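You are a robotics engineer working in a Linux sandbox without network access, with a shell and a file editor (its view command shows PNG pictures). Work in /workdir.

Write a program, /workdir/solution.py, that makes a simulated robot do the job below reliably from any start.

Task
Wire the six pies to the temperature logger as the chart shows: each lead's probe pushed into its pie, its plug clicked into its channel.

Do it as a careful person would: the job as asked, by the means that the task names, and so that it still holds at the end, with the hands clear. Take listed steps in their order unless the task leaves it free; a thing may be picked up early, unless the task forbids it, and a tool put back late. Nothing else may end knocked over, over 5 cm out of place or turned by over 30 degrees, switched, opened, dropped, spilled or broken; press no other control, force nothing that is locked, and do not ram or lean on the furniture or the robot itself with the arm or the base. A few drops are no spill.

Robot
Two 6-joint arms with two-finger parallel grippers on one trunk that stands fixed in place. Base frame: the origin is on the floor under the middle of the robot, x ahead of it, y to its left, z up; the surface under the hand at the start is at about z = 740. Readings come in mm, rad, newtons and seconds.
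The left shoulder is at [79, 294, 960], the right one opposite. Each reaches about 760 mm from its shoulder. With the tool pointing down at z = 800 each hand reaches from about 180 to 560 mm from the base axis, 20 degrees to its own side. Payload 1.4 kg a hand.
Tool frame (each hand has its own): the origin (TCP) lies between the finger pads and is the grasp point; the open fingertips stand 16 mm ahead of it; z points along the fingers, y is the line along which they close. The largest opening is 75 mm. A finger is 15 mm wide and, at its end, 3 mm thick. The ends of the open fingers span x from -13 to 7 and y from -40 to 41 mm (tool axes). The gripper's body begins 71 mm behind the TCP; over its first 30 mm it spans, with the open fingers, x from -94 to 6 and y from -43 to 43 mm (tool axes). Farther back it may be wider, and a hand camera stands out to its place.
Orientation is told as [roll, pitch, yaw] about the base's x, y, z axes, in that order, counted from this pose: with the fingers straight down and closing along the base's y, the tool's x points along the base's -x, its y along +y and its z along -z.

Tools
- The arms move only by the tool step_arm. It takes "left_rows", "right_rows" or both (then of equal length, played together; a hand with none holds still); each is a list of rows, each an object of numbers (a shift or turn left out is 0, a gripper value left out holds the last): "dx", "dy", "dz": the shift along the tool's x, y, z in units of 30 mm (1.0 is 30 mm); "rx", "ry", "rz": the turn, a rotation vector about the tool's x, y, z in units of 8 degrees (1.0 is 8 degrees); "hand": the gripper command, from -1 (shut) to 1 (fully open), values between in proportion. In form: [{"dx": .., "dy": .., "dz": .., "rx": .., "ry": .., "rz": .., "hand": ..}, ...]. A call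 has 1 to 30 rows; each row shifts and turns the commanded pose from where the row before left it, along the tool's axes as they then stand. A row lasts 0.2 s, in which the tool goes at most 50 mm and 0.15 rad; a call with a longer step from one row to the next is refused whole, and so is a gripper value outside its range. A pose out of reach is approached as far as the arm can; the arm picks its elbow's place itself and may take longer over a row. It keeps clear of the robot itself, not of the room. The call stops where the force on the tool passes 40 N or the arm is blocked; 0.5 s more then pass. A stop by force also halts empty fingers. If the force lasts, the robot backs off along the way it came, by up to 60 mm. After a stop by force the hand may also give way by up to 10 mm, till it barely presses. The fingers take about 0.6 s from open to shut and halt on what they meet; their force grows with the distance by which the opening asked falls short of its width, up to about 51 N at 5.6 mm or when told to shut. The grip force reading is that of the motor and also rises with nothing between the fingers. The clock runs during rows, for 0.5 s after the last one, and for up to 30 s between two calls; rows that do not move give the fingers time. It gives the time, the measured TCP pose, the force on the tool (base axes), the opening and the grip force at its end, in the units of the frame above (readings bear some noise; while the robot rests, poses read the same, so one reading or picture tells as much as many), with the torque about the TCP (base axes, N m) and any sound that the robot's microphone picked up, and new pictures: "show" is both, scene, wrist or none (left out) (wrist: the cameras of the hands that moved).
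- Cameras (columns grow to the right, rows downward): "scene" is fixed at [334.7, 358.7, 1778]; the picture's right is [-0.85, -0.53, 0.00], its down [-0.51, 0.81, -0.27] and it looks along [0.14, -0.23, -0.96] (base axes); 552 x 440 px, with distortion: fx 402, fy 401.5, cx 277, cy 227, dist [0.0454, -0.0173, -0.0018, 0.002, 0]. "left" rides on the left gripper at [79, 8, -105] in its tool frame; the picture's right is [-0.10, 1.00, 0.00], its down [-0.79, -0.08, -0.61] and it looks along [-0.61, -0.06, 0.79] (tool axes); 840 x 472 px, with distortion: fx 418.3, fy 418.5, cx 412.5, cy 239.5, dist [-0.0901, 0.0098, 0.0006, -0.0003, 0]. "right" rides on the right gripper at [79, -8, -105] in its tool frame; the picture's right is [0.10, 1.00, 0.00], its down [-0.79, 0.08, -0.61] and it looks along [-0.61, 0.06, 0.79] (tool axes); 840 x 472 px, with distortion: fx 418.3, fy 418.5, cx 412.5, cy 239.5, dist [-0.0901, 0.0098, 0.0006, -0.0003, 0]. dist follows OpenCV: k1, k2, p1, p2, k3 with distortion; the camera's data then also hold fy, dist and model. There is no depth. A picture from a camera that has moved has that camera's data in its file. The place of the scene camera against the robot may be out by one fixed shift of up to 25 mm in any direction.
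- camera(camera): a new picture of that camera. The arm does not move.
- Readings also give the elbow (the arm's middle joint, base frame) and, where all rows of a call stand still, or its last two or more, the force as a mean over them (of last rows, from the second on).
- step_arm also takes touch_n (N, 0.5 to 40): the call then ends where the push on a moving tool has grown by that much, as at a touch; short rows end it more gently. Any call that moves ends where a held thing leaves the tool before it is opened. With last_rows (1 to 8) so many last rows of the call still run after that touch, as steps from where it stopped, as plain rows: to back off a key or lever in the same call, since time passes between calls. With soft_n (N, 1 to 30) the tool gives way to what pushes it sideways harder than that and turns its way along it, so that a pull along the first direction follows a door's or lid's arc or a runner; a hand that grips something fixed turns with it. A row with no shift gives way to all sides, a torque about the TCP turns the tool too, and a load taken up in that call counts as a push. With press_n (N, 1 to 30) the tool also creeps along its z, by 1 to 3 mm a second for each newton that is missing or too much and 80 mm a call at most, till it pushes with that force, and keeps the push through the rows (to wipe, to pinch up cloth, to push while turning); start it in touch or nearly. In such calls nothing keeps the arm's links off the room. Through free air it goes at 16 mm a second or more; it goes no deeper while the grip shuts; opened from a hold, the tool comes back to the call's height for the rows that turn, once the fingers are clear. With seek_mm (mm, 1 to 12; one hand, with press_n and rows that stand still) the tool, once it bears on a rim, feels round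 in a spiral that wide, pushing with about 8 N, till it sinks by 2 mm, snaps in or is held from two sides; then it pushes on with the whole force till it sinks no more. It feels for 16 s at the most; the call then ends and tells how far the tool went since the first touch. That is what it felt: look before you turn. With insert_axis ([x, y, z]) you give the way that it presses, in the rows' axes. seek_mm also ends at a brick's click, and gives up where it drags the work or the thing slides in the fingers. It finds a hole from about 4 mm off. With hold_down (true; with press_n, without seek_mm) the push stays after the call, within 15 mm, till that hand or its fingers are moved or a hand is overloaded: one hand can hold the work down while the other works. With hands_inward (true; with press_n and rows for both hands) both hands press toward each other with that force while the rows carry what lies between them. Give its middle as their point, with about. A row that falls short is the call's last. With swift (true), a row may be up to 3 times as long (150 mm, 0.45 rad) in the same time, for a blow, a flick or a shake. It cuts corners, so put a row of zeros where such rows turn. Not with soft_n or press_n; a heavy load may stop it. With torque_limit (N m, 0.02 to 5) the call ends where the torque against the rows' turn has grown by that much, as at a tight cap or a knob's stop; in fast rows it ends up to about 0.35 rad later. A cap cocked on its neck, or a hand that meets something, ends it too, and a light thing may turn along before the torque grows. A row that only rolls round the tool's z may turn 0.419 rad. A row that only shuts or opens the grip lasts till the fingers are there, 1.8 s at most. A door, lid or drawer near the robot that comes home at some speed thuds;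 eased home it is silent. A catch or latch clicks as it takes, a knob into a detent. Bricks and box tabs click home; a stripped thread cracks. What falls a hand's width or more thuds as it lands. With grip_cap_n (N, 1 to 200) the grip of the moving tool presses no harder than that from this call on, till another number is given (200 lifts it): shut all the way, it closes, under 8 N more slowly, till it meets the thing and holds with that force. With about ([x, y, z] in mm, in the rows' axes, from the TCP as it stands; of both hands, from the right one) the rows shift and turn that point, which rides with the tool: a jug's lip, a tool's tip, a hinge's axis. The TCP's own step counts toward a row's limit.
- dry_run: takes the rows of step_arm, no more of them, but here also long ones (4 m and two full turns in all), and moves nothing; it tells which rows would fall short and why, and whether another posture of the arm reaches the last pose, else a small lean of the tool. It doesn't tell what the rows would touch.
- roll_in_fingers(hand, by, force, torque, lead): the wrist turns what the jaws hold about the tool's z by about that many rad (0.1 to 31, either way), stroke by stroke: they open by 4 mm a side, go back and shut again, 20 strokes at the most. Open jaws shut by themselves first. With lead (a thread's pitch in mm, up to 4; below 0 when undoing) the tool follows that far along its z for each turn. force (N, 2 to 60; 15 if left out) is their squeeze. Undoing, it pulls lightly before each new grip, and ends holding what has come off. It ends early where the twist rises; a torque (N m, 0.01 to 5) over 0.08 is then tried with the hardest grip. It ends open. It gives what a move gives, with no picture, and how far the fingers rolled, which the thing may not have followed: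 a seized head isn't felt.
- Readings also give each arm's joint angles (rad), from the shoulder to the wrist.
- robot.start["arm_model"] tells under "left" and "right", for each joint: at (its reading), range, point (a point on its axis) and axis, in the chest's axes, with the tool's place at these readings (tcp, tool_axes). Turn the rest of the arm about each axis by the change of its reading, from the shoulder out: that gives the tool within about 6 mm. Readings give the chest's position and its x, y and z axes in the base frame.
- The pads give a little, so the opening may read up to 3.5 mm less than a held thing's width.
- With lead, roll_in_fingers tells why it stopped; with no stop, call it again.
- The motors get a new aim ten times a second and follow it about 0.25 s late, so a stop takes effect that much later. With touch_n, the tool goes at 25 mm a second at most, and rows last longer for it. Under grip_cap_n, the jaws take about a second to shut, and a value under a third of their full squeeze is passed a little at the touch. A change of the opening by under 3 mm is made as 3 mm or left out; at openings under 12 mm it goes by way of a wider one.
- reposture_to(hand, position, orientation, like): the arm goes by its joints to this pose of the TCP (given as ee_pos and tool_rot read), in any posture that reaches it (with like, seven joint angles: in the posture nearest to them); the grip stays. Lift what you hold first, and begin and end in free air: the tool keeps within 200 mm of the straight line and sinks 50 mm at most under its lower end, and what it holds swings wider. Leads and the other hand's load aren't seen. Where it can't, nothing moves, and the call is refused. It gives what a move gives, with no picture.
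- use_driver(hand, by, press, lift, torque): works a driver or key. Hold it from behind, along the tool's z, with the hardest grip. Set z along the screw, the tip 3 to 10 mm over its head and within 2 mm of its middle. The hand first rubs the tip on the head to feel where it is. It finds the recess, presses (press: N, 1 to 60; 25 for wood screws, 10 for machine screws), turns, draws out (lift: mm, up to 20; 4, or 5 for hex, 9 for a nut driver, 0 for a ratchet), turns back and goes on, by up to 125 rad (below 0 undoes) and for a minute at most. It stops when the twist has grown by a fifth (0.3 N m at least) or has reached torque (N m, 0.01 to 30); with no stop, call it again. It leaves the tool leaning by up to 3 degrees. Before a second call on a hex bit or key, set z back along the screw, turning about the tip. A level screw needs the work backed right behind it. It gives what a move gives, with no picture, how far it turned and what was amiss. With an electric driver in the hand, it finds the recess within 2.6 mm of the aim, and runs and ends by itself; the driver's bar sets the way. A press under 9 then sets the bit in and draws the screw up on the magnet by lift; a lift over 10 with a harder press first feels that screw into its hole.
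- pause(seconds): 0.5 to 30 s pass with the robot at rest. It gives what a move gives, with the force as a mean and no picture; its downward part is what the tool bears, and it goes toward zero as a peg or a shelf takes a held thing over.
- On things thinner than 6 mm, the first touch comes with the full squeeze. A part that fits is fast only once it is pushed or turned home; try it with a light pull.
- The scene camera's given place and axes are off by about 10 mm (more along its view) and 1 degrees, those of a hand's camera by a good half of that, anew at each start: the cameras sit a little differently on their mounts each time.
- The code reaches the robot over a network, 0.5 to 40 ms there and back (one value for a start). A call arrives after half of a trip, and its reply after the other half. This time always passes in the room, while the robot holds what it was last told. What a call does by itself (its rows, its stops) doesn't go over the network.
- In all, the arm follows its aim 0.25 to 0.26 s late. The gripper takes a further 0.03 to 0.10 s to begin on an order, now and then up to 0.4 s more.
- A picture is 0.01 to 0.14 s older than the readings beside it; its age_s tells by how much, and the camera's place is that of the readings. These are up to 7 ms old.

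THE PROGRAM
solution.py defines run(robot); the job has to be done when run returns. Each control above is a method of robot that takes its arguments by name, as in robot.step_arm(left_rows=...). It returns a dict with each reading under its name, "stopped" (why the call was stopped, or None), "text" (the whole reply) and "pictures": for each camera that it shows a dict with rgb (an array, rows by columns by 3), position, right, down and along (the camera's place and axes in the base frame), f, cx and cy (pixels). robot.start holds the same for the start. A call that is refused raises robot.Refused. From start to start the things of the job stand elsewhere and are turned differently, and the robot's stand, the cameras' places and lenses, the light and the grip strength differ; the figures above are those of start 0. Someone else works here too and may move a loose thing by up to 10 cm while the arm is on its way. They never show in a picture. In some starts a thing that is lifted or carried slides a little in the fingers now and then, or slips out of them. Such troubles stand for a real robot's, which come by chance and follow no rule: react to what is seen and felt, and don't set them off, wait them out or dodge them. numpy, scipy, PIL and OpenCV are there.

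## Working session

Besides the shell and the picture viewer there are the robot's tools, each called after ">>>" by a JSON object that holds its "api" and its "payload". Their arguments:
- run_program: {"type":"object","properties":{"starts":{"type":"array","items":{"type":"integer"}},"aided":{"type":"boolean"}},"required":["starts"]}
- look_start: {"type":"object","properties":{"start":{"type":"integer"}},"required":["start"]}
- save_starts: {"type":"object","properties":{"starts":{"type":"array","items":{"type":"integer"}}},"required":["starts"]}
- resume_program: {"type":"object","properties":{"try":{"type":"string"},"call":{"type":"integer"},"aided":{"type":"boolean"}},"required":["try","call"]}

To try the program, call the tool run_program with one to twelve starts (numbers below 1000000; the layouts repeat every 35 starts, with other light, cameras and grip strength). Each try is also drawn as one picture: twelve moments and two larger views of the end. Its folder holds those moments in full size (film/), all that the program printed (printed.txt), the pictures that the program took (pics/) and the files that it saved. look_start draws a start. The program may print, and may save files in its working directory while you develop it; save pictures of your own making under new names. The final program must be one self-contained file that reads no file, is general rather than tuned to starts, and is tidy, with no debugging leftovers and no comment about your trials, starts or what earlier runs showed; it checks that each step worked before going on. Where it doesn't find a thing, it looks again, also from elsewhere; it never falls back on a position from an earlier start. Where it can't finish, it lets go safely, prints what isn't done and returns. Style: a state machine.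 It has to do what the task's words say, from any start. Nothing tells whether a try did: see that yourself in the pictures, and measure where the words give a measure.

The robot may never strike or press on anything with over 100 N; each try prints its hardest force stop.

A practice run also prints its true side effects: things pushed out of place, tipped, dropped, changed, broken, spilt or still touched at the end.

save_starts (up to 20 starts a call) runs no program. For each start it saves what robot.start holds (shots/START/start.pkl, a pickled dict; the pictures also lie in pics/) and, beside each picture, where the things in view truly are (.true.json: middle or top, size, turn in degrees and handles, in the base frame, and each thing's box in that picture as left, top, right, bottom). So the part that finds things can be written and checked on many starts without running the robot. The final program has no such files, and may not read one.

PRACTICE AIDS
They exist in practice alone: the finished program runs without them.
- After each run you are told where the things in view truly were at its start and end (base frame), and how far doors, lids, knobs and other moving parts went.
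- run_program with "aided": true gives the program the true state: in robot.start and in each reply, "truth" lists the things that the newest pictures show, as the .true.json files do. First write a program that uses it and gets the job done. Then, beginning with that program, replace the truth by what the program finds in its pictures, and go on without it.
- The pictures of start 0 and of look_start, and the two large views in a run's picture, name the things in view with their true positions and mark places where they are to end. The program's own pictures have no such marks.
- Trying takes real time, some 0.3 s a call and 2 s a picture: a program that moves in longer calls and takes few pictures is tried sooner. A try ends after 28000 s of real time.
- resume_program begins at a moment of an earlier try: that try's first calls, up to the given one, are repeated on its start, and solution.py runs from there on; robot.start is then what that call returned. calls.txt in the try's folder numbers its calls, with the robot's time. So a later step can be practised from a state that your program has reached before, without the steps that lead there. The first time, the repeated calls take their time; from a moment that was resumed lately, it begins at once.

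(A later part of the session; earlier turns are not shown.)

```bash
cd /workdir && cat dev/p4_survey.py
```

```text
# ---------------------------------------------------------------- survey

def home_pose(arm):
    return np.array([270.0, arm.side * 350, 950]), leaning(0, 0)


def go_home(rig, *arms):
    rig.drive({arm: arm.path([home_pose(arm)]) for arm in arms or rig.arms})
    for arm in arms or rig.arms:
        if not arm.in_step:
            arm.get_in_step()


def nearest_in_reach(arm, p, R, toward):
    """The first pose with some room to the joints' limits on the way from (p, R) to another pose."""
    share = np.linspace(0, 1, 11)[:, None]
    ps, Rs = p + share * (toward[0] - p), R @ rot(share * rotvec(R.T @ toward[1]))
    good = arm.room(ps, Rs) > .04
    k = np.argmax(good) if good.any() else -1
    return ps[k], Rs[k]


def viewpoint(arm, target, distance, yaw, tilt, ahead=0.0, outward=0.0):
    """A pose near the one whose camera sees target from this far, some degrees above its fingertips.

    The hand may also lean outward, to its own side of the robot."""
    R = rot([-arm.side * np.radians(outward), 0, 0]) @ leaning(yaw, tilt)
    camera = arm.mount[0]
    sight = about_y(ahead) @ unit(FINGERTIP * [1, 0, 1] - camera)
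    p = target - R @ (camera + distance * sight)
    radial = heading(target - arm.base)
    easy = arm.base * [1, 1, 0] + about_z(radial) @ [340, 0, min(p[2], 930)]
    return nearest_in_reach(arm, p, R, (easy, leaning(radial, max(tilt, 15))))


def measure_hands(rig):
    """Find where each camera sits by its fingertips, seen against the table at several openings."""
    for shift, opening in ((0, 75), (25, 45), (50, 75), (-25, 45), (75, 60), (-50, 75), (100, 45)):
        arms = [arm for arm in rig.arms if len(arm.fingertips) < 7]
        if not arms:
            return
        poses = {arm: (home_pose(arm)[0] + [abs(shift) + 30, arm.side * shift, -30], leaning(0, 0)) for arm in arms}
        rig.drive({arm: arm.path([pose]) for arm, pose in poses.items()}, opening)
        for arm in arms:
            arm.measure_fingertips(arm.look())
    if min(len(arm.fingertips) for arm in rig.arms) < 3:
        raise Trouble("the fingertips are not seen")


def holes_from_here(arm, kind, middle, half, adjust=lambda view: None):
    """Places of the holes seen with the fingers open and shut, which hide different parts of the picture."""
    z = PIE_Z if kind == "pie" else SOCKET_Z
    found = []
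    for opening in (0, FULL_OPENING) if arm.width < 30 else (FULL_OPENING, 0):
        if abs(arm.width - opening) > 5:
            arm.stay(opening=opening)
        view = arm.look()
        adjust(view)
        pixels = find_holes(view, kind, middle, half)
        for point in view.on_plane(pixels, z) if len(pixels) else []:
            if all(norm(point - other) > 4 for other in found):
                found.append(point)
        yield np.reshape(found, (-1, 3))


def pattern_pose(model, found, middle, reach, tolerance):
    """(x, y, yaw) of a pattern of six holes if all of them are among those found."""
    pairs = match_pattern(model + np.r_[middle[:2], 0], found, reach, .45, tolerance)
    if len(pairs) < 6:
        return None
    points = found[[pairs[k] for k in range(6)]]
    centre = points.mean(0)
    factor = np.vdot(model @ [1, 1j, 0], (points - centre) @ [1, 1j, 0]) / np.sum(model ** 2)
    return np.r_[centre[:2], np.degrees(np.angle(factor))] if abs(abs(factor) - 1) < .17 else None


def find_tin(rig):
    for x, y in ((340, 30), (270, 30), (410, 30), (340, 120), (340, -60), (420, 120), (260, -60)):
        arm = rig.left if y > 0 else rig.right
        if abs(rig.other(arm).pose[0][1]) < 280:
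            go_home(rig, rig.other(arm))
        arm.move(viewpoint(arm, np.array([x, y, PIE_Z]), 320, 0, 0, ahead=3))
        for found in holes_from_here(arm, "pie", (350, 30), (220, 300)):
            rig.tin = pattern_pose(PIE_GRID, found, (350, 30), 300, 10)
            if rig.tin is not None:
                return arm
    raise Trouble("the tin is not found")


def find_logger(rig, arm):
    rig.logger = rig.tin + [150, 0, 0]
    guess = np.r_[rig.logger[:2], PIE_Z]

    def adjust(view):
        pixels = find_holes(view, "pie", rig.tin, (130, 160))
        if len(pixels) >= 4:
            pairs = match_pattern(rig.holes[:6], view.on_plane(pixels, PIE_Z), 38, .15, 7)
            if len(pairs) >= 4:
                rig.fit_view(view, rig.holes[list(pairs)], pixels[list(pairs.values())])

    for dy, yaw, distance, ahead in ((0, -10, 290, -5), (30, -25, 270, 0), (-30, 0, 260, 4), (0, -35, 240, 6)):
        arm.move(viewpoint(arm, guess + [0, dy, 0], distance, arm.side * yaw, 0, ahead))
        for found in holes_from_here(arm, "socket", guess, (100, 200), adjust):
            pose = pattern_pose(SOCKET_ROW, found, guess, 130, 3.5)
            if pose is not None:
                rig.logger = pose
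                return
    raise Trouble("the logger is not found")


def drop_odd_view(rig, arm):
    """Leave out a view that is at odds with the others, as when a joint's play happened to lie on the other side."""
    views = arm.sightings

    def strain_without(odd):
        arm.sightings = [view for view in views if view is not odd]
        rig.calibrate()
        return arm.errors.strain + 20 * (odd is not None)

    strain_without(min(views + [None], key=strain_without))
    H.log("odd view", len(views), len(arm.sightings), arm.errors.strain)  # dev


def calibrate_arm(rig, arm):
    """Look at tin and logger from postures like those of the work."""
    tin, logger = np.r_[rig.tin[:2], PIE_Z], np.r_[rig.logger[:2], SOCKET_Z]
    between = (2 * tin + logger) / 3
    radial = heading(between - arm.base)
    s = arm.side
    looks = [(between, 300, -s * 10, 0, 3), (between, 270, radial, 10, 5), (tin, 270, -s * 5, -12, 6),
             (tin, 260, radial - s * 40, 5, 8), (between + [0, s * 130, 0], 290, s * 10, 0, 0),
             (between, 270, -s * 85, 15, 8), (between, 280, radial - s * 25, 45, 16), (tin, 230, radial, 35, 10),
             (logger, 220, radial + s * 10, 35, 5), (between, 290, s * 15, 30, 12)]
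    for look in looks:
        arm.move(viewpoint(arm, *look), opening=0)
        view = arm.look()
        if len(rig.identify_holes(view, *((60, .18) if len(arm.sightings) < 2 else (25, .1)))) >= 4:
            arm.sightings.append(view)
            rig.calibrate()
            if len(arm.sightings) > 3 and arm.errors.strain > 35:
                drop_odd_view(rig, arm)
    H.log("calibrated", arm.name, len(arm.sightings), arm.errors.strain)  # dev
    if len(arm.sightings) < 5:
        raise Trouble("the %s camera does not see enough of the holes" % arm.name)


class Top:
    """The top of the tin or of the logger, with the look by which it is found again if it is moved."""

    STEP = 1.5
    # The kind of hole, the index of the first, their pattern, the height and the outline.
    SHAPES = {"tin": ("pie", 0, PIE_GRID, PIE_Z, (-96, 81, -128, 128)),
              "logger": ("socket", 6, SOCKET_ROW, SOCKET_Z, (-34, 62, -127, 127))}

    def __init__(self, rig, name, views):
        self.rig, self.name = rig, name
        self.first_place, self.pushes = self.pose[:2].copy(), 0
        self.kind, self.first, self.pattern, self.z, self.outline = self.SHAPES[name]
        detail, weight = np.moveaxis([self.patch(view, self.detail(view), self.pose, 0) for view in views], 1, 0)
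        self.look = np.float32(detail.sum(0) / (weight.sum(0) + .5))

    @property
    def pose(self):
        return getattr(self.rig, self.name)

    def local(self, point):
        return (point - np.r_[self.pose[:2], 0]) @ about_z(self.pose[2])

    def distance(self, point):
        """How far from the outline a point is, seen from above; below 0 inside it."""
        return box_distance(self.local(point)[:2], np.array(self.outline[::2]), np.array(self.outline[1::2]))

    def detail(self, view):
        """The picture's brightness or, for the tin, warmth; and where the hand leaves it in view."""
        red, green, blue = cv2.split(np.log(view.rgb + np.float32(15)))
        return np.dstack([green if self.name == "logger" else red - blue, 1 - silhouette(view, own_hand(view))])

    def patch(self, view, detail, pose, margin):
        """The contrasts on the top as it would be at a pose, and their weights."""
        x0, x1, y0, y1 = self.outline + margin * np.array([-1, 1, -1, 1])
        values, seen = view.sample(placed(plane_grid(x0, x1, y0, y1, 0, self.STEP), pose, self.z), detail)
        level, weight = values[..., 0], values[..., 1] * seen
        blur = lambda sigma: cv2.GaussianBlur(level * weight, (0, 0), sigma) / (cv2.GaussianBlur(weight, (0, 0), sigma) + 1e-3)
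        return np.tanh(3 * (blur(1) - blur(7 if self.name == "logger" else 22))) * weight, weight

    def match(self, view, reach=114):
        """The pose at which the view shows the top best, and by how much that beats its present pose."""
        detail, turns, scores = self.detail(view), np.arange(-24, 25, 3), []
        overlap = lambda a, b: cv2.matchTemplate(a, b, cv2.TM_CCORR)
        for degrees in turns:
            new, weight = self.patch(view, detail, self.pose + [0, 0, degrees], reach)
            energy = overlap(new ** 2, np.ones_like(self.look)) * (overlap(weight, self.look ** 2) + .3 * np.sum(self.look ** 2))
            scores.append(overlap(new, self.look) / np.sqrt(np.maximum(energy, 1)))
        scores, middle = np.array(scores), int(reach / self.STEP)
        k, i, j = np.unravel_index(scores.argmax(), scores.shape)
        pose = self.pose + [0, 0, turns[k]]
        pose[:2] = placed(np.array([i - middle, j - middle, 0]) * self.STEP, pose, 0)[:2]
        here = scores[len(turns) // 2, middle - 1:middle + 2, middle - 1:middle + 2].max()
        H.log("match", self.name, pose - self.pose, f"{scores.max():.2f} here {here:.2f}")  # dev
        return pose, scores.max(), scores.max() - here

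    def holes_seen(self, view, pose, taken=False, within=10.5):
        """{index in the pattern: place} of the free holes, or the taken ones, that show near their places at a pose."""
        pixels = find_holes(view, self.kind, pose, (100, 130))
        if not len(pixels):
            return {}
        sought = [k for k in range(6) if (self.first + k in self.rig.standing) == taken]
        offsets = view.on_plane(pixels, self.z) - placed(self.pattern, pose, self.z)[sought, None]
        nearest = {k: row[norm(row).argmin()] for k, row in zip(sought, offsets) if norm(row).min() < within}
        return {k: placed(self.pattern[k], pose, self.z) + offset for k, offset in nearest.items()}

    def hole_near(self, view, index, place):
        """Where, level with a place at which it is expected, a view shows a hole or its neighbours put it; else None."""
        pixels = find_holes(view, self.kind, place, (25, 25))
        gaps = norm(np.cross(view.rays(pixels), place - view.pos)) if len(pixels) else np.array([np.inf])
        if gaps.min() < 5.5:
            return view.on_plane(pixels[gaps.argmin()], place[2])
        seen = self.sight(view, index)
        return None if seen is None else view.on_plane(view.project(seen), place[2])

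    def fitted(self, pose, seen):
        """The pose, corrected by holes that were seen."""
        indices, places = list(seen), np.reshape(list(seen.values()), (-1, 3))
        misfit = lambda x: np.r_[(placed(self.pattern[indices], pose + x, self.z) - places).ravel() / .5, x / [6, 6, 1.5]]
        return pose + least_squares(misfit, np.zeros(3), loss="soft_l1").x

    def track(self, view):
        """Take note if the view shows that the top has been moved; whether it shows the top at all."""
        pose, seen = self.pose, self.holes_seen(view, self.pose)
        if not {0, 5} <= set(seen):          # else it might have moved by just the holes' spacing
            found, score, gain = self.match(view)
            if score > .42 and gain > .22:
                pose, seen = found, self.holes_seen(view, found)
            elif not seen and score - gain < .3:
                return False
        pose = self.fitted(pose, seen)
        if norm(placed(self.pattern, pose, 0) - placed(self.pattern, self.pose, 0)).max() > 8:
            H.log("MOVED", self.name, pose - self.pose, list(seen))  # dev
            setattr(self.rig, self.name, pose)
        return True

    def sight(self, view, index):
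        """Where a hole is by this view's reckoning, even if only its neighbours show; None if they do not."""
        seen, k = self.holes_seen(view, self.pose), index - self.first
        holes = placed(self.pattern, self.pose, self.z)
        H.log("holes", index, {self.first + j: (place - holes[j])[:2].round(1).tolist() for j, place in seen.items()})  # dev
        while k in seen or len(seen) > 1:
            fitted, points, pixels = copy.copy(view), holes[list(seen)], view.project(list(seen.values()))
            misfit = self.rig.fit_view(fitted, points, pixels, (2.5, .7))
            hole = view.pos + view.R @ ((holes[k] - fitted.pos) @ fitted.R)
            if misfit < 1.5 and abs(hole[2] - self.z) < 6:
                return hole
            del seen[max(seen, key=lambda j: norm(seen[j] - holes[j]))]
        return None


def look_over(rig):
    """Look at tin and logger from above, to find them again if they have been moved; the taken holes that are empty.

    From straight above, a dark end can pass for a hole, so an empty one has to show from two sides."""
    arm, empty = rig.left if rig.tin[1] > 0 else rig.right, set()
    for top in rig.tops:
        suspects = set(range(6))
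        for distance, outward in ((320, 0), (260, 22)):
            arm.move(viewpoint(arm, np.r_[top.pose[:2], top.z], distance, -10 * arm.side, 0, 8, outward), opening=0)
            view = arm.look()
            if not outward:
                top.track(view)
            suspects &= set(top.holes_seen(view, top.pose, taken=True, within=5))
            H.draw(view, [], "over", sc=1)  # dev
            if not suspects:
                break
        empty |= {top.first + k for k in suspects}
    go_home(rig, arm)
    H.log("empty", empty)  # dev
    return empty


def survey(rig):
    """Find tin and logger, and calibrate both arms on them."""
    for arm in rig.arms:
        arm.sightings = []
    go_home(rig)
    measure_hands(rig)
    first = find_tin(rig)
    find_logger(rig, first)
    for arm in (first, rig.other(first)):
        calibrate_arm(rig, arm)
        go_home(rig, arm)
    if not rig.row_is_known():
        raise Trouble("the sockets are never seen all together")
    views = rig.left.sightings + rig.right.sightings
    rig.tops = Top(rig, "tin", views), Top(rig, "logger", views)
    for arm in rig.arms: arm.sightings = []  # dev
```

```bash
cd /workdir && cat dev/p5_pick.py
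```

```text
# ---------------------------------------------------------------- finding and picking up an end

GRIP = np.array([0, 0, 16 - BODY_RADIUS])        # where the axis of a held end passes between the pads
LIGHT_GRIP, FULL_GRIP = 3, 200
RELEASE_OPENING = 22
MOST_PUSHED = 33                                 # how far from its place the tin or the logger may be slid to make room
SEEMS_FARTHER = 2.0                              # by how much blur makes a held end look too far from the camera


def holding(arm):
    return 8.5 < arm.width < 13.5


def hand_points(width):
    """Points all over a gripper and its camera, in the tool frame."""
    parts = hand_parts(width) + [box_corners((58, -25, -130), (100, 25, -90))]
    share = np.linspace(0, .5, 4)[:, None, None, None]
    points = np.vstack([(share * part[:, None] + (1 - share) * part[None]).reshape(-1, 3) for part in parts])
    return points[np.unique(np.round(points / 4), axis=0, return_index=True)[1]]


def hand_clearance(rig, p, R, opening):
    return rig.clearance(p[..., None, :] + hand_points(opening) @ inverse(R)).min(-1)


def runs_underneath(rig, sight, end):
    """Whether the lead is seen to run straight from this end to the logger, on a course that goes well under it."""
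    pose, low, high = rig.boxes()[2]
    back = BODY_LENGTH[end.kind] + np.arange(0, 190, 10)
    strand = (end.along(-back) - np.r_[pose[:2], 0]) @ about_z(pose[2])
    distance = box_distance(strand[:, :2], low[:2], high[:2])
    edge = back[np.argmax(distance < 12)]
    lead = sight.band(end, sight.own, -edge, 30 - edge, np.arange(-5, 6))
    H.log("underneath", round(-distance.min()), len(lead) and lead.max(1).mean())  # dev
    return end.sure and distance.min() < -8 and len(lead) > 0 and lead.max(1).mean() > .7


def ends_in_view(rig, arm, colour, kinds, middle, half, thorough):
    """The ends in a patch; if thorough, also those that hang in a lead or lie hard by the tin or the logger."""
    furniture = [placed(box_corners(low, high), pose, 0) for pose, low, high in rig.boxes()]
    if thorough:
        tops = [corners[1::2] for corners in furniture[:3]]
        furniture[:3] = [.85 * top + .15 * top.mean(0) for top in tops]
    standing = [box_corners(hole - 12, hole + [12, 12, 55]) for hole in rig.holes[list(rig.standing)]]
    view = arm.look()
    sight = Sight(view, colour, furniture + standing + own_hand(view))
    ends = lying_ends(sight, kinds, middle, half, thorough)
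    hooked = len(ends) > 1 and any(runs_underneath(rig, sight, end) for end in ends[:2])
    for end in ends:
        end.hooked = hooked
    H.log("ends", colour, *[f"| {e.kind} {e.middle} {heading(-e.axis):.0f} q{e.quality:.2f} s{e.score:.2f} l{e.lead:.2f} f{e.filled:.2f} {e.sure}" for e in ends])  # dev
    H.draw(view, ends, "ends", sc=1)  # dev
    return ends


def off_the_tops(rig, end):
    return min(top.distance(end.middle) for top in rig.tops)


def credible(rig, end):
    """Whether an end is too clear to be a shadow or a corner; these abound at the tin and the logger."""
    quality, filled = (.62, .92) if off_the_tops(rig, end) < 5 else (.4, .7)
    return end.score > .7 and end.quality > quality and end.filled > filled


def close_viewpoint(rig, arm, end):
    """A pose from which an end is seen well, and is hidden neither by the tin's rim nor by the robot's frame."""
    yaw = np.clip((heading(end.axis) + 90) % 180 - 90, -60, 60)
    tilt = np.interp(end.middle[0], (250, 310), (-12, 0))
    outward = np.interp(off_the_tops(rig, end), (-15, 30), (45, 0))
    return viewpoint(arm, end.middle, 280, yaw, tilt, 8, outward * np.cos(np.radians(yaw)) ** 2)


def seek(rig, arm, colour, kinds, hint):
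    """Look the table over, beginning at hint, for an end of the first of the kinds that still lie on it."""
    near, *places = (np.array([x, rig.tin[1] + arm.side * y, AXIS_Z]) for x, y in
                     ((280, 260), (370, 220), (380, 340), (490, 270), (470, 420), (300, 420), (250, 180), (540, 180)))
    places.sort(key=lambda place: norm(place - hint) + 1e3 * (norm(place - hint) < 60))
    doubtful, decoys = [], []
    for count, place in enumerate([hint, places[0], near, places[1], hint, near] + places):
        arm.move(viewpoint(arm, place, 330, 0, np.interp(place[0], (270, 330), (-12, 0)), ahead=3), opening=FULL_OPENING)
        ends = ends_in_view(rig, arm, colour, kinds, place, (200, 250), count > 3)
        ends = [end for end in ends if end.kind == kinds[0] or not end.sure]
        ends = [end for end in ends if credible(rig, end) or sum(norm(end.middle - decoy) < 25 for decoy in decoys) < 2]
        for end in sorted(ends, key=lambda end: end.kind != kinds[0])[:2]:
            arm.move(close_viewpoint(rig, arm, end))
            closer = ends_in_view(rig, arm, colour, kinds, end.middle, (75, 75), count > 3 or off_the_tops(rig, end) < 30)
            decoys.append(end.middle)
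            for close in [close for close in closer if credible(rig, close)] or [end] * int(credible(rig, end)):
                if close.kind == kinds[0]:
                    alike = [other for other in doubtful if norm(other.tip - close.tip) < 12]
                    if close.sure and (close is not end or end.score > 1) or len(alike) > 1:
                        return close
                    doubtful.append(close)
    if not doubtful:
        raise Trouble("the %s %s is not found" % (colour, kinds[0]))
    return max(doubtful, key=lambda end: end.score + end.lead)


def grasp_pose(end, tilt, roll, height=0.0, aside=0.0):
    R = rot(np.multiply.outer(np.radians(roll), end.axis)) @ leaning(heading(-end.axis), tilt)
    return end.grip + R @ ([0, aside, -height] - GRIP), R


def grasps(rig, arm, end):
    """Tilts and rolls with which the hand may take a lying end, the best first, and its gaps from tin and logger."""
    leans = np.array(list(itertools.product((0, 8, 16, 24, 32, 40, -10), range(-28, 29, 7))), float)
    leans = leans[leans[:, 0] < angle_between(end.axis, UP) - 65]
    tilt, roll = leans.T
    room = np.minimum(*(arm.room(*grasp_pose(end, tilt, roll, height)) for height in (-8, 50)))
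    gap = hand_clearance(rig, *grasp_pose(end, tilt, roll, 0 if end.hangs else -end.lifted), 22)
    cost = np.abs(roll) + .4 * np.abs(tilt) + 5 * np.maximum(0, 5 - gap) + 200 * np.maximum(0, .1 - room) + 1e3 * (room < .01)
    H.log("grasp plan", *[f"{leans[k]} gap {gap[k]:.0f} room {room[k]:.2f} cost {cost[k]:.0f}" for k in np.argsort(cost)[:1]])  # dev
    return [(leans[k], gap[k]) for k in np.argsort(cost)[:12] if cost[k] < 115]


def leeway(arm, top):
    """How much farther the tin or the logger may be slid away from an arm's side."""
    ahead, leftward, _ = top.local(np.r_[top.first_place, 0])
    return np.sqrt(max(MOST_PUSHED ** 2 - ahead ** 2, 0)) - arm.side * leftward


def in_the_way(rig, arm, end):
    """The tin or logger whose side leaves the hand too little room at an end, if it may be pushed away from it."""
    top = min(rig.tops, key=lambda top: top.distance(end.grip))
    beside = top.distance(end.grip) < 40 and arm.side * top.local(end.grip)[1] > 90
    may_go = top.pushes < 3 and leeway(arm, top) > 10 and not end.hangs
    return top if beside and may_go and all(gap < -2 for _, gap in grasps(rig, arm, end)) else None


def push_aside(arm, top, end):
    """Slide the tin or the logger a little away from an end at its side, with the flank of the shut fingers."""
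    distance = min(np.clip(35 - top.distance(end.grip), 20, 36), leeway(arm, top))
    forward, leftward, _ = about_z(top.pose[2]).T
    way, middle = -arm.side * leftward, np.mean(top.outline[:2])
    x = top.local(end.grip)[0] - middle
    edge = placed(np.array([middle + np.clip(x - 28 * np.sign(x), -25, 25), arm.side * top.outline[3], 0]), top.pose, TABLE_Z + 35)
    R = rot(-arm.side * np.radians(22) * forward) @ leaning(top.pose[2], 0)
    lowered = nearest_in_reach(arm, edge - 20 * way, R, (edge - 20 * way, R @ about_y(-35)))
    arm.move(nearest_in_reach(arm, lowered[0] + 110 * UP - 35 * way, lowered[1], lowered), opening=0)
    arm.move(lowered, step=22)
    arm.settle(*lowered, tolerance=1.5)
    p, R = arm.read_pose
    pushed = lambda: (arm.read_pose[0] - p) @ way - 14
    for force in np.arange(0, 15, 1.5):
        arm.press((p + min(14 + 4 * force, 14 + distance) * way, R), [force * way] * 3)
        H.log("push aside", force, f"{pushed():.1f} of {distance:.0f}", arm.read_pose[0] - p, arm.force)  # dev
        if pushed() > distance - 4:
            break
    top.pushes += 1
    setattr(arm.rig, top.name, top.pose + max(pushed(), 0) * way)
    arm.press((p, R), np.zeros((2, 3)))


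def refit(view, colour, end, spans, table=None, afresh=False):
    """A lying end as a new picture shows it, and that picture's Sight.

    table is the table's height, once it has been felt; afresh says that the end may have any pitch."""
    sight = Sight(view, colour, own_hand(view))
    lying = end.kind, view.on_plane(view.project(end.middle), (table or TABLE_Z) + BODY_RADIUS), heading(end.axis)
    place = level_end(*lying)
    found = sight.refine(place, sight.search(place, spans)[0], np.full(3, 9.0))
    was_pitched = end.axis[2] < 0
    if found.quality < .82 and (was_pitched or table is None):
        if afresh:
            ray = end.middle - end.eye
            place = pitched_end(end.kind, end.eye + ray * (AXIS_Z - end.eye[2]) / ray[2], heading(end.axis), end.eye, 33)
        else:
            place = pitched_end(*lying, view.pos, max(18, angle_between(end.axis, UP) - 90))
        pitched = sight.refine(place, sight.search(place, spans + (4 if afresh else 2,))[0], np.full(4, 9.0))
        H.log(f"level q{found.quality:.2f} pitched {-pitched.axis[2] * 57:.0f} q{pitched.quality:.2f}")  # dev
        if pitched.axis[2] < -.12 and pitched.quality > found.quality + (.03 if was_pitched else .08):
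            found = pitched
    H.log("refit", found.middle - end.middle, f"{heading(-found.axis):.1f} q{found.quality:.2f} seen{found.seen:.2f}")  # dev
    H.draw(view, [found], "refit", 100)  # dev
    if found.quality < .25:
        raise Trouble("the %s %s has moved" % (colour, end.kind))
    return found, sight


def bare_beside(sight, end):
    """How far the table is bare on either side of the place where a lying end is gripped."""
    across, reaches = np.arange(7.5, 19), []
    for sign in (-1, 1):
        points = end.grip + np.arange(-5, 8)[:, None, None] * end.axis + sign * across[:, None] * np.cross(end.axis, UP)
        points[..., 2] = TABLE_Z + 3
        clutter = sight.view.sample(points, (1 - sight.bare) * sight.shown)[0].mean(0)
        reaches.append(across[np.argmax(np.r_[clutter[:-1] > .3, True])])
    return np.array(reaches)


def in_hand(view, colour, held, spans, spread, trust=0.0, known=None, least=.2):
    """The held end, in the tool frame, as its hand's camera shows it with at least some quality.

    Its size tells its distance only roughly, so that gets the given trust. For the rest the end
    keeps its expected distance or, if a known direction is given, its expected place along that."""
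    view = in_tool_frame(view)
    sight, place = Sight(view, colour, own_hand(view)), near_held(held)
    found = sight.refine(place, sight.search(place, spans)[0], np.array(spread))
    H.draw(view, [found], "hand", 100)  # dev
    if not holding(view) or found.quality < least:
        raise Trouble("the %s %s is not in the fingers" % (colour, held.kind))
    found.gain = found.quality - sight.quality(place(np.zeros((1, 5))))[0][0]
    ray = unit(found.tip - view.pos)
    known = ray if known is None else known
    farther = (found.grip - held.grip) @ known / (ray @ known)
    found.front = found.front - ray * ((1 - trust) * farther + trust * SEEMS_FARTHER)
    H.log("in hand", found.grip, f"swing {swing_of(found):.1f} skew {found.axis[1] * 57:.1f} farther {farther:.1f} q{found.quality:.2f} gain{found.gain:.2f} seen{found.seen:.2f} w{view.width} needle {sight.needle(found, 17, 30):.2f}")  # dev
    return found


def in_hand_again(view, colour, held):
    """The held end as it was known, unless a new picture shows clearly that it has slipped."""
    found = in_hand(view, colour, held, (4, 2, 1, 0, 1), (4, 2.5, 2, .7, 2), least=-1)
    H.log("slipped" if found.gain > .08 + max(held.quality - found.quality, 0) else "as before", found.tip - held.tip)  # dev
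    return found if found.gain > .08 + max(held.quality - found.quality, 0) else held


def lower_to_table(arm, p, R, depths):
    """Go down along the fingers past a pose until they bear on the table; its height by the arm's reckoning."""
    for depth in depths:
        if arm.nudge(p + depth * R[:, 2], R, free=depth < 0)["stopped"] or arm.force[2] > 22:
            raise Trouble("something is in the %s hand's way" % arm.name)
        if depth > 0 and arm.pose[0][2] - p[2] + depth > 2 and arm.force[2] > 1.5:
            break
    p, R = arm.pose
    return p[2] + np.min(np.vstack(hand_parts(arm.width)[:2]) @ R[2])


def approach(rig, arm, colour, end):
    """Bring the hand over a lying end; the end, the hand's lean, and how far the table is bare beside it."""
    for _ in range(2):
        reached = lambda lean: arm.reaches(*(grasp_pose(end, *lean, height) for height in (50, -12)))
        lean = next((lean for lean, _ in grasps(rig, arm, end) if reached(lean)), None)
        if lean is None:
            raise Trouble("the %s %s lies where the hand cannot take it" % (colour, end.kind))
        (p, R), lifted = grasp_pose(end, *lean, 50), end.lifted
        above = np.r_[p[:2], max(p[2], arm.pose[0][2] - 25)]
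        arm.move(*(nearest_in_reach(arm, point, R, (p, R)) for point in (above, p + 14 * end.axis)), opening=34)
        end, sight = refit(arm.look(), colour, end, (8, 8, 2), afresh=True)
        if not end.hangs or end.lifted < lifted + 6:
            break
    return end, lean, np.full(2, 18.0) if end.hangs else bare_beside(sight, end)


def pick(arm, colour, end, lean, bare):
    """Take a lying end by the rear of its body, just off the table; the end in the tool frame."""
    gaps = np.clip(bare - 5, 4.5, 11)
    gaps = np.maximum(gaps, np.minimum(bare - 5, 20 - gaps[::-1]))
    aside, slack = (gaps[1] - gaps[0]) / 2, np.clip(gaps.min() - 7, 1.5, 3)
    over = lambda height: grasp_pose(end, *lean, height, aside)
    H.log("landing", bare, gaps)  # dev
    arm.move(over(14), step=15, opening=max(gaps.sum(), 14))
    if arm.pose[0][2] > over(14)[0][2] + 12:
        raise Trouble("something is in the %s hand's way" % arm.name)
    end = refit(arm.look(), colour, end, (3, 3, 1))[0]
    arm.nudge(*over(9))
    depths = (-3, 3, 7, 11)
    for again in () if end.hangs else (True, True, False):
        table = lower_to_table(arm, *over(-end.lifted), depths)
        end = refit(arm.look(), colour, end, (4, 4, 1), table)[0]
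        p, R = arm.pose
        miss = (end.grip - p) @ R - GRIP + [0, aside, 0]
        H.log("at table", miss, f"table {table:.1f} lifted {end.lifted:.1f}")  # dev
        if not again or end.lifted > 3 or abs(miss[0]) < 1.5 and abs(miss[1]) < slack + 1:
            break
        arm.nudge(*over(2 + max(miss[2], 0)), free=False)
        depths = (3, 7)
    if end.lifted > 3:
        arm.settle(*over(0), tolerance=1.2, rounds=2)
    p, R = arm.pose
    arm.stay(opening=0, grip_cap_n=FULL_GRIP)
    H.log("gripped", arm.width)  # dev
    if not holding(arm):
        raise Trouble("the fingers did not close on the %s %s alone" % (colour, end.kind))
    axis = unit(end.axis @ R * [1, 0, 1])
    if arm.move(over(20), step=20, contact=True)["stopped"]:
        arm.move(over(20), step=20)
    return End(end.kind, (end.grip - p) @ R * [1, 0, 1] + GRIP_TO_FRONT[end.kind] * axis, axis)


def lift(arm, colour, held):
    """Raise the held end; the end in the tool frame, as the hand's camera then shows it."""
    p, R = arm.pose
    arm.move(nearest_in_reach(arm, np.r_[p[:2], TABLE_Z + 106], R, home_pose(arm)), step=20)
    return in_hand(arm.look(), colour, held, (6, 0, 1, 0, 1), (9, 2, 2, .5, 2), known=unit(np.cross(held.axis, [0, 1, 0])))


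def set_down(rig, arm, held, near):
    """Lay the held end on open table near a place, letting it swing level about its tip in a light grip."""
    spots = near * [1, 1, 0] + np.array([[x, arm.side * y, TABLE_Z] for x in range(-60, 121, 30) for y in range(-60, 121, 30)])
    cost = norm(spots - near) + 4 * np.maximum(75 - rig.clearance(spots), 0) + 4 * np.maximum(rig.tin[0] - 30 - spots[:, 0], 0)
    spot = spots[cost.argmin()]
    tilts = np.clip(swing_of(held) - 90, -15, 0) + np.arange(0, 41, 10)
    Rs = leaning(heading(spot - arm.base) / 2, tilts)
    k = np.argmax(np.minimum(arm.room(spot + 90 * UP, Rs), arm.room(spot, Rs)) > .04)
    R, level = Rs[k], swung(held, 90 + tilts[k])
    tip = spot + R @ (level.tip - level.grip)
    p = tip - R @ held.tip
    above = nearest_in_reach(arm, np.r_[p[:2], 900], R, home_pose(arm))
    arm.move(above, (np.r_[p[:2], max(p[2], TABLE_Z + 16) + 20], R))
    arm.stay(opening=0, grip_cap_n=LIGHT_GRIP)
    for share in np.linspace(0, 1, 6):
        end = swung(held, swing_of(held) + share * (swing_of(level) - swing_of(held)))
        p = tip - R @ end.tip
        arm.nudge(np.r_[p[:2], max(p[2], TABLE_Z + 16)], R, free=False)
        if arm.force[2] > 9:
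            break
    arm.relax()
    arm.stay(2, opening=RELEASE_OPENING)
    arm.move((arm.pose[0] + 30 * UP, R), above, step=25)
```

```bash
cd /workdir && cat dev/p7_insert.py
```

```text
# ---------------------------------------------------------------- putting an end into its hole

FEELING_FORCE = 4.0
TESTING_FORCE = {"plug": 10.0, "probe": 5.5}
# Where the tip is set down, one touch after the other: beyond the hole as the camera sees it, and to its side.
TOUCHES = np.array([[5, 0, 0], [0, 0, 0], [0, 0, 0], [-2, 0, 0], [2, 0, 0], [-4, 1, 0], [-6, 0, 0], [4, -1, 0]])
OVER_ENDS, OVER_LEADS = 915, 1020        # heights of the TCP that clear the standing ends, and any loop of their leads


def upright_pose(held, tip, stance):
    """Pose of the hand that holds an end with its tip at a point.

    A stance is the hand's compass direction and the degrees by which the end leans from upright along it."""
    yaw, lean = np.moveaxis(stance, -1, 0)
    R = leaning(yaw, swing_of(held))
    R = rot(np.radians(lean)[..., None] * R[..., 1]) @ rot(np.cross(turn(R, held.axis), -UP)) @ R
    return tip - turn(R, held.tip), R


def stances(rig, arm, held, index, leans=(0,)):
    """Stances over a hole, and their merit: 1 with ample room, 0 or less with none."""
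    hole, offsets = rig.holes[index], np.array(list(itertools.product(range(-40, 41, 10), leans)), float)
    options = offsets + [heading(hole - arm.base), 0]
    over = lambda height: upright_pose(held, hole + height * UP, options)
    depth = PIN_LENGTH[held.kind]
    q, room = arm.reading_for(*over(-depth - 12))[2:]
    room = np.minimum(room, arm.room(*over(25)))
    gap = hand_clearance(rig, *over(-depth), RELEASE_OPENING)
    cramped = np.clip(.05 - room_from_frame(*arm.pushing(q, -20 * UP, held.tip), arm.side), 0, .15)
    merit = np.minimum(np.minimum((room - .02) / .07, (gap + 8) / 16), 1) - np.abs(offsets) @ [.005, .25]
    return options, np.where(room > .005, merit - 3 * cramped * np.clip(merit, 0, 1), -2)


def plan_swing(rig, arm, held, index):
    """The least swing that will do for a hole, the one that suits it best, and the largest."""
    swings = np.arange(22, 59, 3)
    merit = stances(rig, arm, swung(held, swings[:, None]), index)[1].max(1)
    good = swings[merit > min(.05, merit.max() - .3)]
    least, most = good.min() - 1, good.max() + 1
    wanted = min(max(31, least + 9), least + .45 * (most - least))
    H.log("swings", merit.round(1).tolist(), least, wanted, most)  # dev
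    return min(least, wanted - 5), wanted, min(most + 1, max(42, wanted + 7))


def choose_stance(rig, arm, held, index, tried):
    """The best stance over a hole, if possible one that differs from those that were tried."""
    hole = rig.holes[index]
    options, merit = stances(rig, arm, held, index, leans=(0, -2.5, 2.5, -4.5, 4.5))
    worn = sum(np.abs(options[:, 0] - stance[0]) < 15 for stance in tried)
    for k in np.argsort(.6 * worn - merit)[:20]:
        H.log("stance", options[k], f"merit {merit[k]:.2f}")  # dev
        heights = 26, -PIN_LENGTH[held.kind] - 15
        if merit[k] > -.8 and arm.reaches(*(upright_pose(held, hole + height * UP, options[k]) for height in heights)):
            return options[k]
    raise Trouble("the hand has no room over the hole")


def hover(rig, arm, held, index, tried):
    """Bring the held end upright over its hole, wherever that is now; the hole's place and the stance."""
    top, moved = rig.tops[index // 6], True
    low = np.interp(swing_of(held), (42, 54), (26, 16))      # any higher, the hole would be out of the picture
    for _ in range(4):
        hole, stance = rig.holes[index], choose_stance(rig, arm, held, index, tried)
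        nearer = hole - 60 * unit((hole - arm.base) * [1, 1, 0])
        over = lambda height: nearest_in_reach(arm, *upright_pose(held, hole + height * UP, stance),
                                               upright_pose(swung(held, 55), nearer + height * UP, stance))
        if rig.standing:
            arm.move(over(80), over(50), over(low))
        else:
            p, R = arm.pose          # a low way drags the lead's other end least
            arm.move(nearest_in_reach(arm, np.r_[p[:2], over(26)[0][2]], R, over(26)), over(26), over(low))
        view = arm.look()
        seen = top.sight(view, index)
        if seen is not None or not moved or top.holes_seen(view, top.pose, within=4):
            return hole if seen is None else seen, stance
        arm.move(over(80), viewpoint(arm, np.r_[top.pose[:2], top.z], 290, stance[0], 15, ahead=14))
        if not top.track(arm.look()):
            raise Trouble("the %s is not where it was" % top.name)
        moved = norm(rig.holes[index] - hole) > 5
    raise Trouble("the %s keeps moving" % top.name)


def tip_of(arm, held):
    return held.carried(*arm.pose).tip


def lift_off(arm, height):
    """Read positions that take the tool straight up to a height."""
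    p = arm.read_pose[0]
    return np.array([p] + [np.r_[p[:2], height]] * 2)


def touch_down(arm, held, p, R):
    """Set the tip down at a read pose and lean on it lightly.

    It comes in from one side each time, so that the joints' friction and play act alike."""
    way_in = np.array([[-4, 5, 9], [-4, 5, 9], [0, 0, 6], [0, 0, 3], [0, 0, 0], [0, 0, -3], [0, 0, -3]])
    way_in = p + way_in @ about_z(heading(p - arm.base)).T
    arm.press((np.vstack([lift_off(arm, p[2] + 9), way_in]), R), np.zeros(3))
    arm.press(arm.read_pose, [-FEELING_FORCE * UP] * 2, held.tip)


def brush_aside(arm, p, R):
    """Take the tip round a read pose, just above the top, so that no lead stays where the body would pinch it."""
    radii = np.r_[5, 8, np.full(9, 12), 6]
    circle = radii[:, None] * about_z(heading(arm.read_pose[0] - p) + 45 * np.arange(len(radii)))[..., 0]
    arm.press((np.vstack([lift_off(arm, p[2]), p + circle]), R), np.zeros(3))


def is_caught(arm, held):
    """Whether the tip stays put when it is pushed to either side with hardly any weight on it."""
    p, R = arm.read_pose
    for sign, limit in ((1, 9), (-1, 13)):
        before = arm.read_pose[0]
        arm.press((p, R), [3 * sign * R[:, 1] - 1.5 * UP] * 2, held.tip)
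        H.log("caught", f"{abs((arm.read_pose[0] - before) @ R[:, 1]):.1f}", arm.read_pose[0] - p, arm.force)  # dev
        if abs((arm.read_pose[0] - before) @ R[:, 1]) > limit:
            return False
    arm.press((p, R), [-FEELING_FORCE * UP] * 2, held.tip)
    return True


def works_in(arm, held, level, miss):
    """Stir the tip toward a hole close by and push on it; whether it sinks below the top's level and is held there."""
    down, depth = -FEELING_FORCE * UP, lambda: level - tip_of(arm, held)[2]
    p, R = arm.read_pose
    if depth() < 5:
        sideways = np.r_[np.linspace(1.2, 2.2, 8), 0][:, None] * about_z(45 * np.arange(9))[..., 0]
        arm.press((p + np.clip(miss, -2, 2), R), down + sideways, held.tip)
        H.log("stir", f"{depth():.1f}", arm.read_pose[0] - p, arm.force)  # dev
    if depth() < 1:
        return False
    p, R = arm.read_pose
    arm.press((p - 2.5 * UP, R), [-TESTING_FORCE[held.kind] * UP] * 3, held.tip)
    H.log("sink", f"{depth():.1f}", arm.force)  # dev
    return arm.rig.snapped or depth() > 4.5 and is_caught(arm, held)


def enter(rig, arm, colour, held, index, hole, stance):
    """Try to bring the tip of the held end into its hole; the end in the tool frame, and whether it is in.

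    The tip is first set down just beyond the hole, where the camera sees both on one level.
    Each further touch is aimed by what the last one missed."""
    top = rig.tops[index // 6]
    arm.nudge(*upright_pose(held, hole + 13 * UP, stance))
    view = arm.look()
    held, seen = in_hand_again(view, colour, held), top.sight(view, index)
    hole = hole if seen is None else seen
    H.draw(view, [held.carried(*arm.pose)], "aim", 130, 2, [hole])  # dev
    axes, level = about_z(heading(hole - view.pos)), hole[2]
    p, R = arm.reading_near(*upright_pose(held, hole, stance))
    for count, offset in enumerate(TOUCHES @ axes.T):
        touch_down(arm, held, p + offset, R)
        view = arm.look()
        held = in_hand_again(view, colour, held)
        tip = tip_of(arm, held)
        seen = top.hole_near(view, index, tip - offset)
        miss = -offset if seen is None else np.clip(seen - tip, -10, 10)
        ahead, aside, _ = miss @ axes
        H.log("touch", count, f"miss {ahead:.1f} {aside:.1f} seen {seen is not None} depth {level - tip[2]:.1f} by reading", (hole - tip) @ axes, arm.force)  # dev
        H.draw(view, [held.carried(*arm.pose)], "touch", 130, 2, [tip + miss])  # dev
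        if seen is not None and (ahead < -3 or abs(aside) > 2.5):
            level = tip[2]
        elif (count or held.kind == "probe" and level - tip[2] > 4) and works_in(arm, held, level, miss):
            return held, True
        p, depth = p + offset + miss, level - tip_of(arm, held)[2]
        if count == 0:
            H.log("brush", f"{depth:.1f}")  # dev
            brush_aside(arm, np.r_[p[:2], arm.read_pose[0][2] + max(depth + 1, 2)], R)
    arm.press((lift_off(arm, p[2] + 15), R), np.zeros(3))
    return held, False


def strokes(kind, far_to_go):
    """The pushes that take an end home: force, and for each row a lean, its direction and a share of sideways force.

    Leaning takes a binding end through the line of its hole. While it has far to go, that is done gently
    and a little at a time, for the tool lurches aside if it sinks far at once."""
    for force in (12, 16, 20) if kind == "plug" else (8, 12, 16, 20):
        yield (force,)
        for lean, way in itertools.product((3, 5, 7), range(180, 540, 60)):
            if kind == "probe" and force in (12, 16) and far_to_go():
                yield force - 1, (lean, lean), way
    sway, row = np.r_[.5, np.ones(14), .5, 0], np.arange(17)
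    for force in (20, 24, 28, 32):
        yield force, 2.5 * sway, 75 * row, .25 * sway[:, None] * about_z(30 * row - 90)[..., 0]


def push_home(rig, arm, held, index):
    """Push an entered end down, harder and harder, until it snaps in and once more; whether it did."""
    p, R = arm.read_pose
    tip, axes = R @ held.tip, about_z(heading(np.cross(R[:, 1], UP)))
    to_go = lambda: held.carried(*arm.pose).front[2] - rig.holes[index, 2]

    def press(force, lean=(0, 0, 0), way=0, sideways=np.zeros(3), ahead=2):
        leans = rot(np.radians(lean)[:, None] * about_z(way)[..., 0] @ axes.T)
        places = np.r_[p[:2], arm.read_pose[0][2] - ahead] + tip - leans @ tip
        reply = arm.press((places, leans @ R), -force * (UP + sideways @ axes.T), held.tip)
        H.log("press", force, f"depth {PIN_LENGTH[held.kind] - to_go():.1f}", arm.read_pose[0] - p, arm.force, len(lean), reply["stopped"], rig.snapped, *(lean[0], way) if len(lean) == 2 else ())  # dev
        return holding(arm) and not reply["stopped"] and norm((arm.read_pose[0] - places[-1])[:2]) < 7 + force / 4

    for force, *sway in strokes(held.kind, lambda: to_go() > 14):
        if not press(force, *sway):
            break
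        if rig.snapped:
            press(min(force + 4, max(force, 24)))
            break
    if holding(arm):
        if force > 12 and arm.force[2] > force / 2:
            press(force / 2, ahead=0)
        press(4, ahead=0)
    arm.relax()
    return rig.snapped


def take_again(rig, arm, colour, held, index, tip):
    """Grip an end that stands part of the way in its hole; the end in the tool frame, or None if it is not there."""
    held = swung(End(held.kind, GRIP + GRIP_TO_FRONT[held.kind] * UP, UP), swing_of(held))
    stance = choose_stance(rig, arm, held, index, [])
    for back in (110, 45, 22, 8, 0):
        p, R = upright_pose(held, tip, stance)
        if back > 40:
            arm.move(nearest_in_reach(arm, p - back * R[:, 2], R, (p, R)), step=22, opening=RELEASE_OPENING + 4)
        else:
            arm.settle(p - back * R[:, 2], R, tolerance=1.2, rounds=2)
        if 0 < back < 100:
            view, front = arm.look(), tip + PIN_LENGTH[held.kind] * UP
            sight = Sight(view, colour, own_hand(view))
            place = lambda x: End(held.kind, front + x @ [UP, R[:, 1]], np.tile(-UP, (len(x), 1)))
            found = sight.refine(place, sight.search(place, (4 + back // 3, 3 + back // 6))[0], np.full(2, 20.0))
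            H.log("standing", back, found.tip - tip, f"q{found.quality:.2f}")  # dev
            H.draw(view, [found], "standing", 100)  # dev
            if found.quality < .35:
                return None
            tip = found.tip
    arm.stay(opening=0, grip_cap_n=FULL_GRIP)
    return in_hand(arm.look(), colour, held, (6, 3, 1, 0, 1), (4, 2.5, 2, .7, 2), trust=.5)


def withdraw(arm):
    """Open the fingers and draw them back along their length, so that they slip out from under any lead."""
    arm.stay(2, opening=RELEASE_OPENING)
    p, R = arm.pose
    drawn = lambda height: nearest_in_reach(arm, p + R[:, 2] * height / R[2, 2], R, (p + height * UP, R))
    arm.move(drawn(18), step=12)
    arm.move(drawn(45), drawn(OVER_ENDS - p[2]), step=22)


def rise(arm, height):
    """Take the hand up to a height, and somewhat back along its fingers, so that a lead on them slips off their tips."""
    p, R = arm.pose
    way = UP - R[:, 2]
    easy = np.r_[arm.base[:2] + 280 * unit((p - arm.base)[:2]), height], leaning(heading(np.cross(R[:, 1], UP)), 25)
    arm.move(nearest_in_reach(arm, p + way * max(height - p[2], 0) / way[2], R, easy), step=22)


def draw_out(arm):
    """Lift the held end straight up, out of any hole that it is in; whether it came."""
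    p, R = arm.pose
    for height in (12, 25, 40):
        arm.nudge(p + height * UP, R, free=False)
        if arm.pose[0][2] - p[2] < height - 11:
            return False
    return True


def tip_logger(rig, arm, held, flat, forces):
    """Pull a plug that is fast in the logger toward the robot, so that the logger's rear comes off the table.

    flat is the read pose at which it stands flat. The forces follow each other until it has tipped far enough."""
    back, leftward, _ = about_z(rig.logger[2]).T
    moved = lambda: (flat[0] - arm.read_pose[0]) @ back
    for force in forces:
        tipped = rot(-leftward * np.clip(moved() + force / 3, 0, 18) / 70) @ flat[1]
        arm.press((flat[0], tipped), [force * (.5 * UP - back)] * 2, held.grip)
        H.log("tip", force, arm.read_pose[0] - flat[0], arm.force, arm.torque * 10, np.degrees(rotvec(arm.read_pose[1] @ flat[1].T)), arm.width)  # dev
        if force > forces[0] and moved() > 15 or not holding(arm):
            break


def tow(arm, way):
    """Draw the held end along just over the table, unless its lead holds it back; whether it came."""
    p, R = arm.pose
    for distance in range(18, 91, 18):
        arm.nudge(p + distance * way, R, free=False)
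        H.log("tow", distance, arm.pose[0] - p, arm.force)  # dev
        if (arm.pose[0] - p) @ way < distance - 25:
            return False
    return True
```

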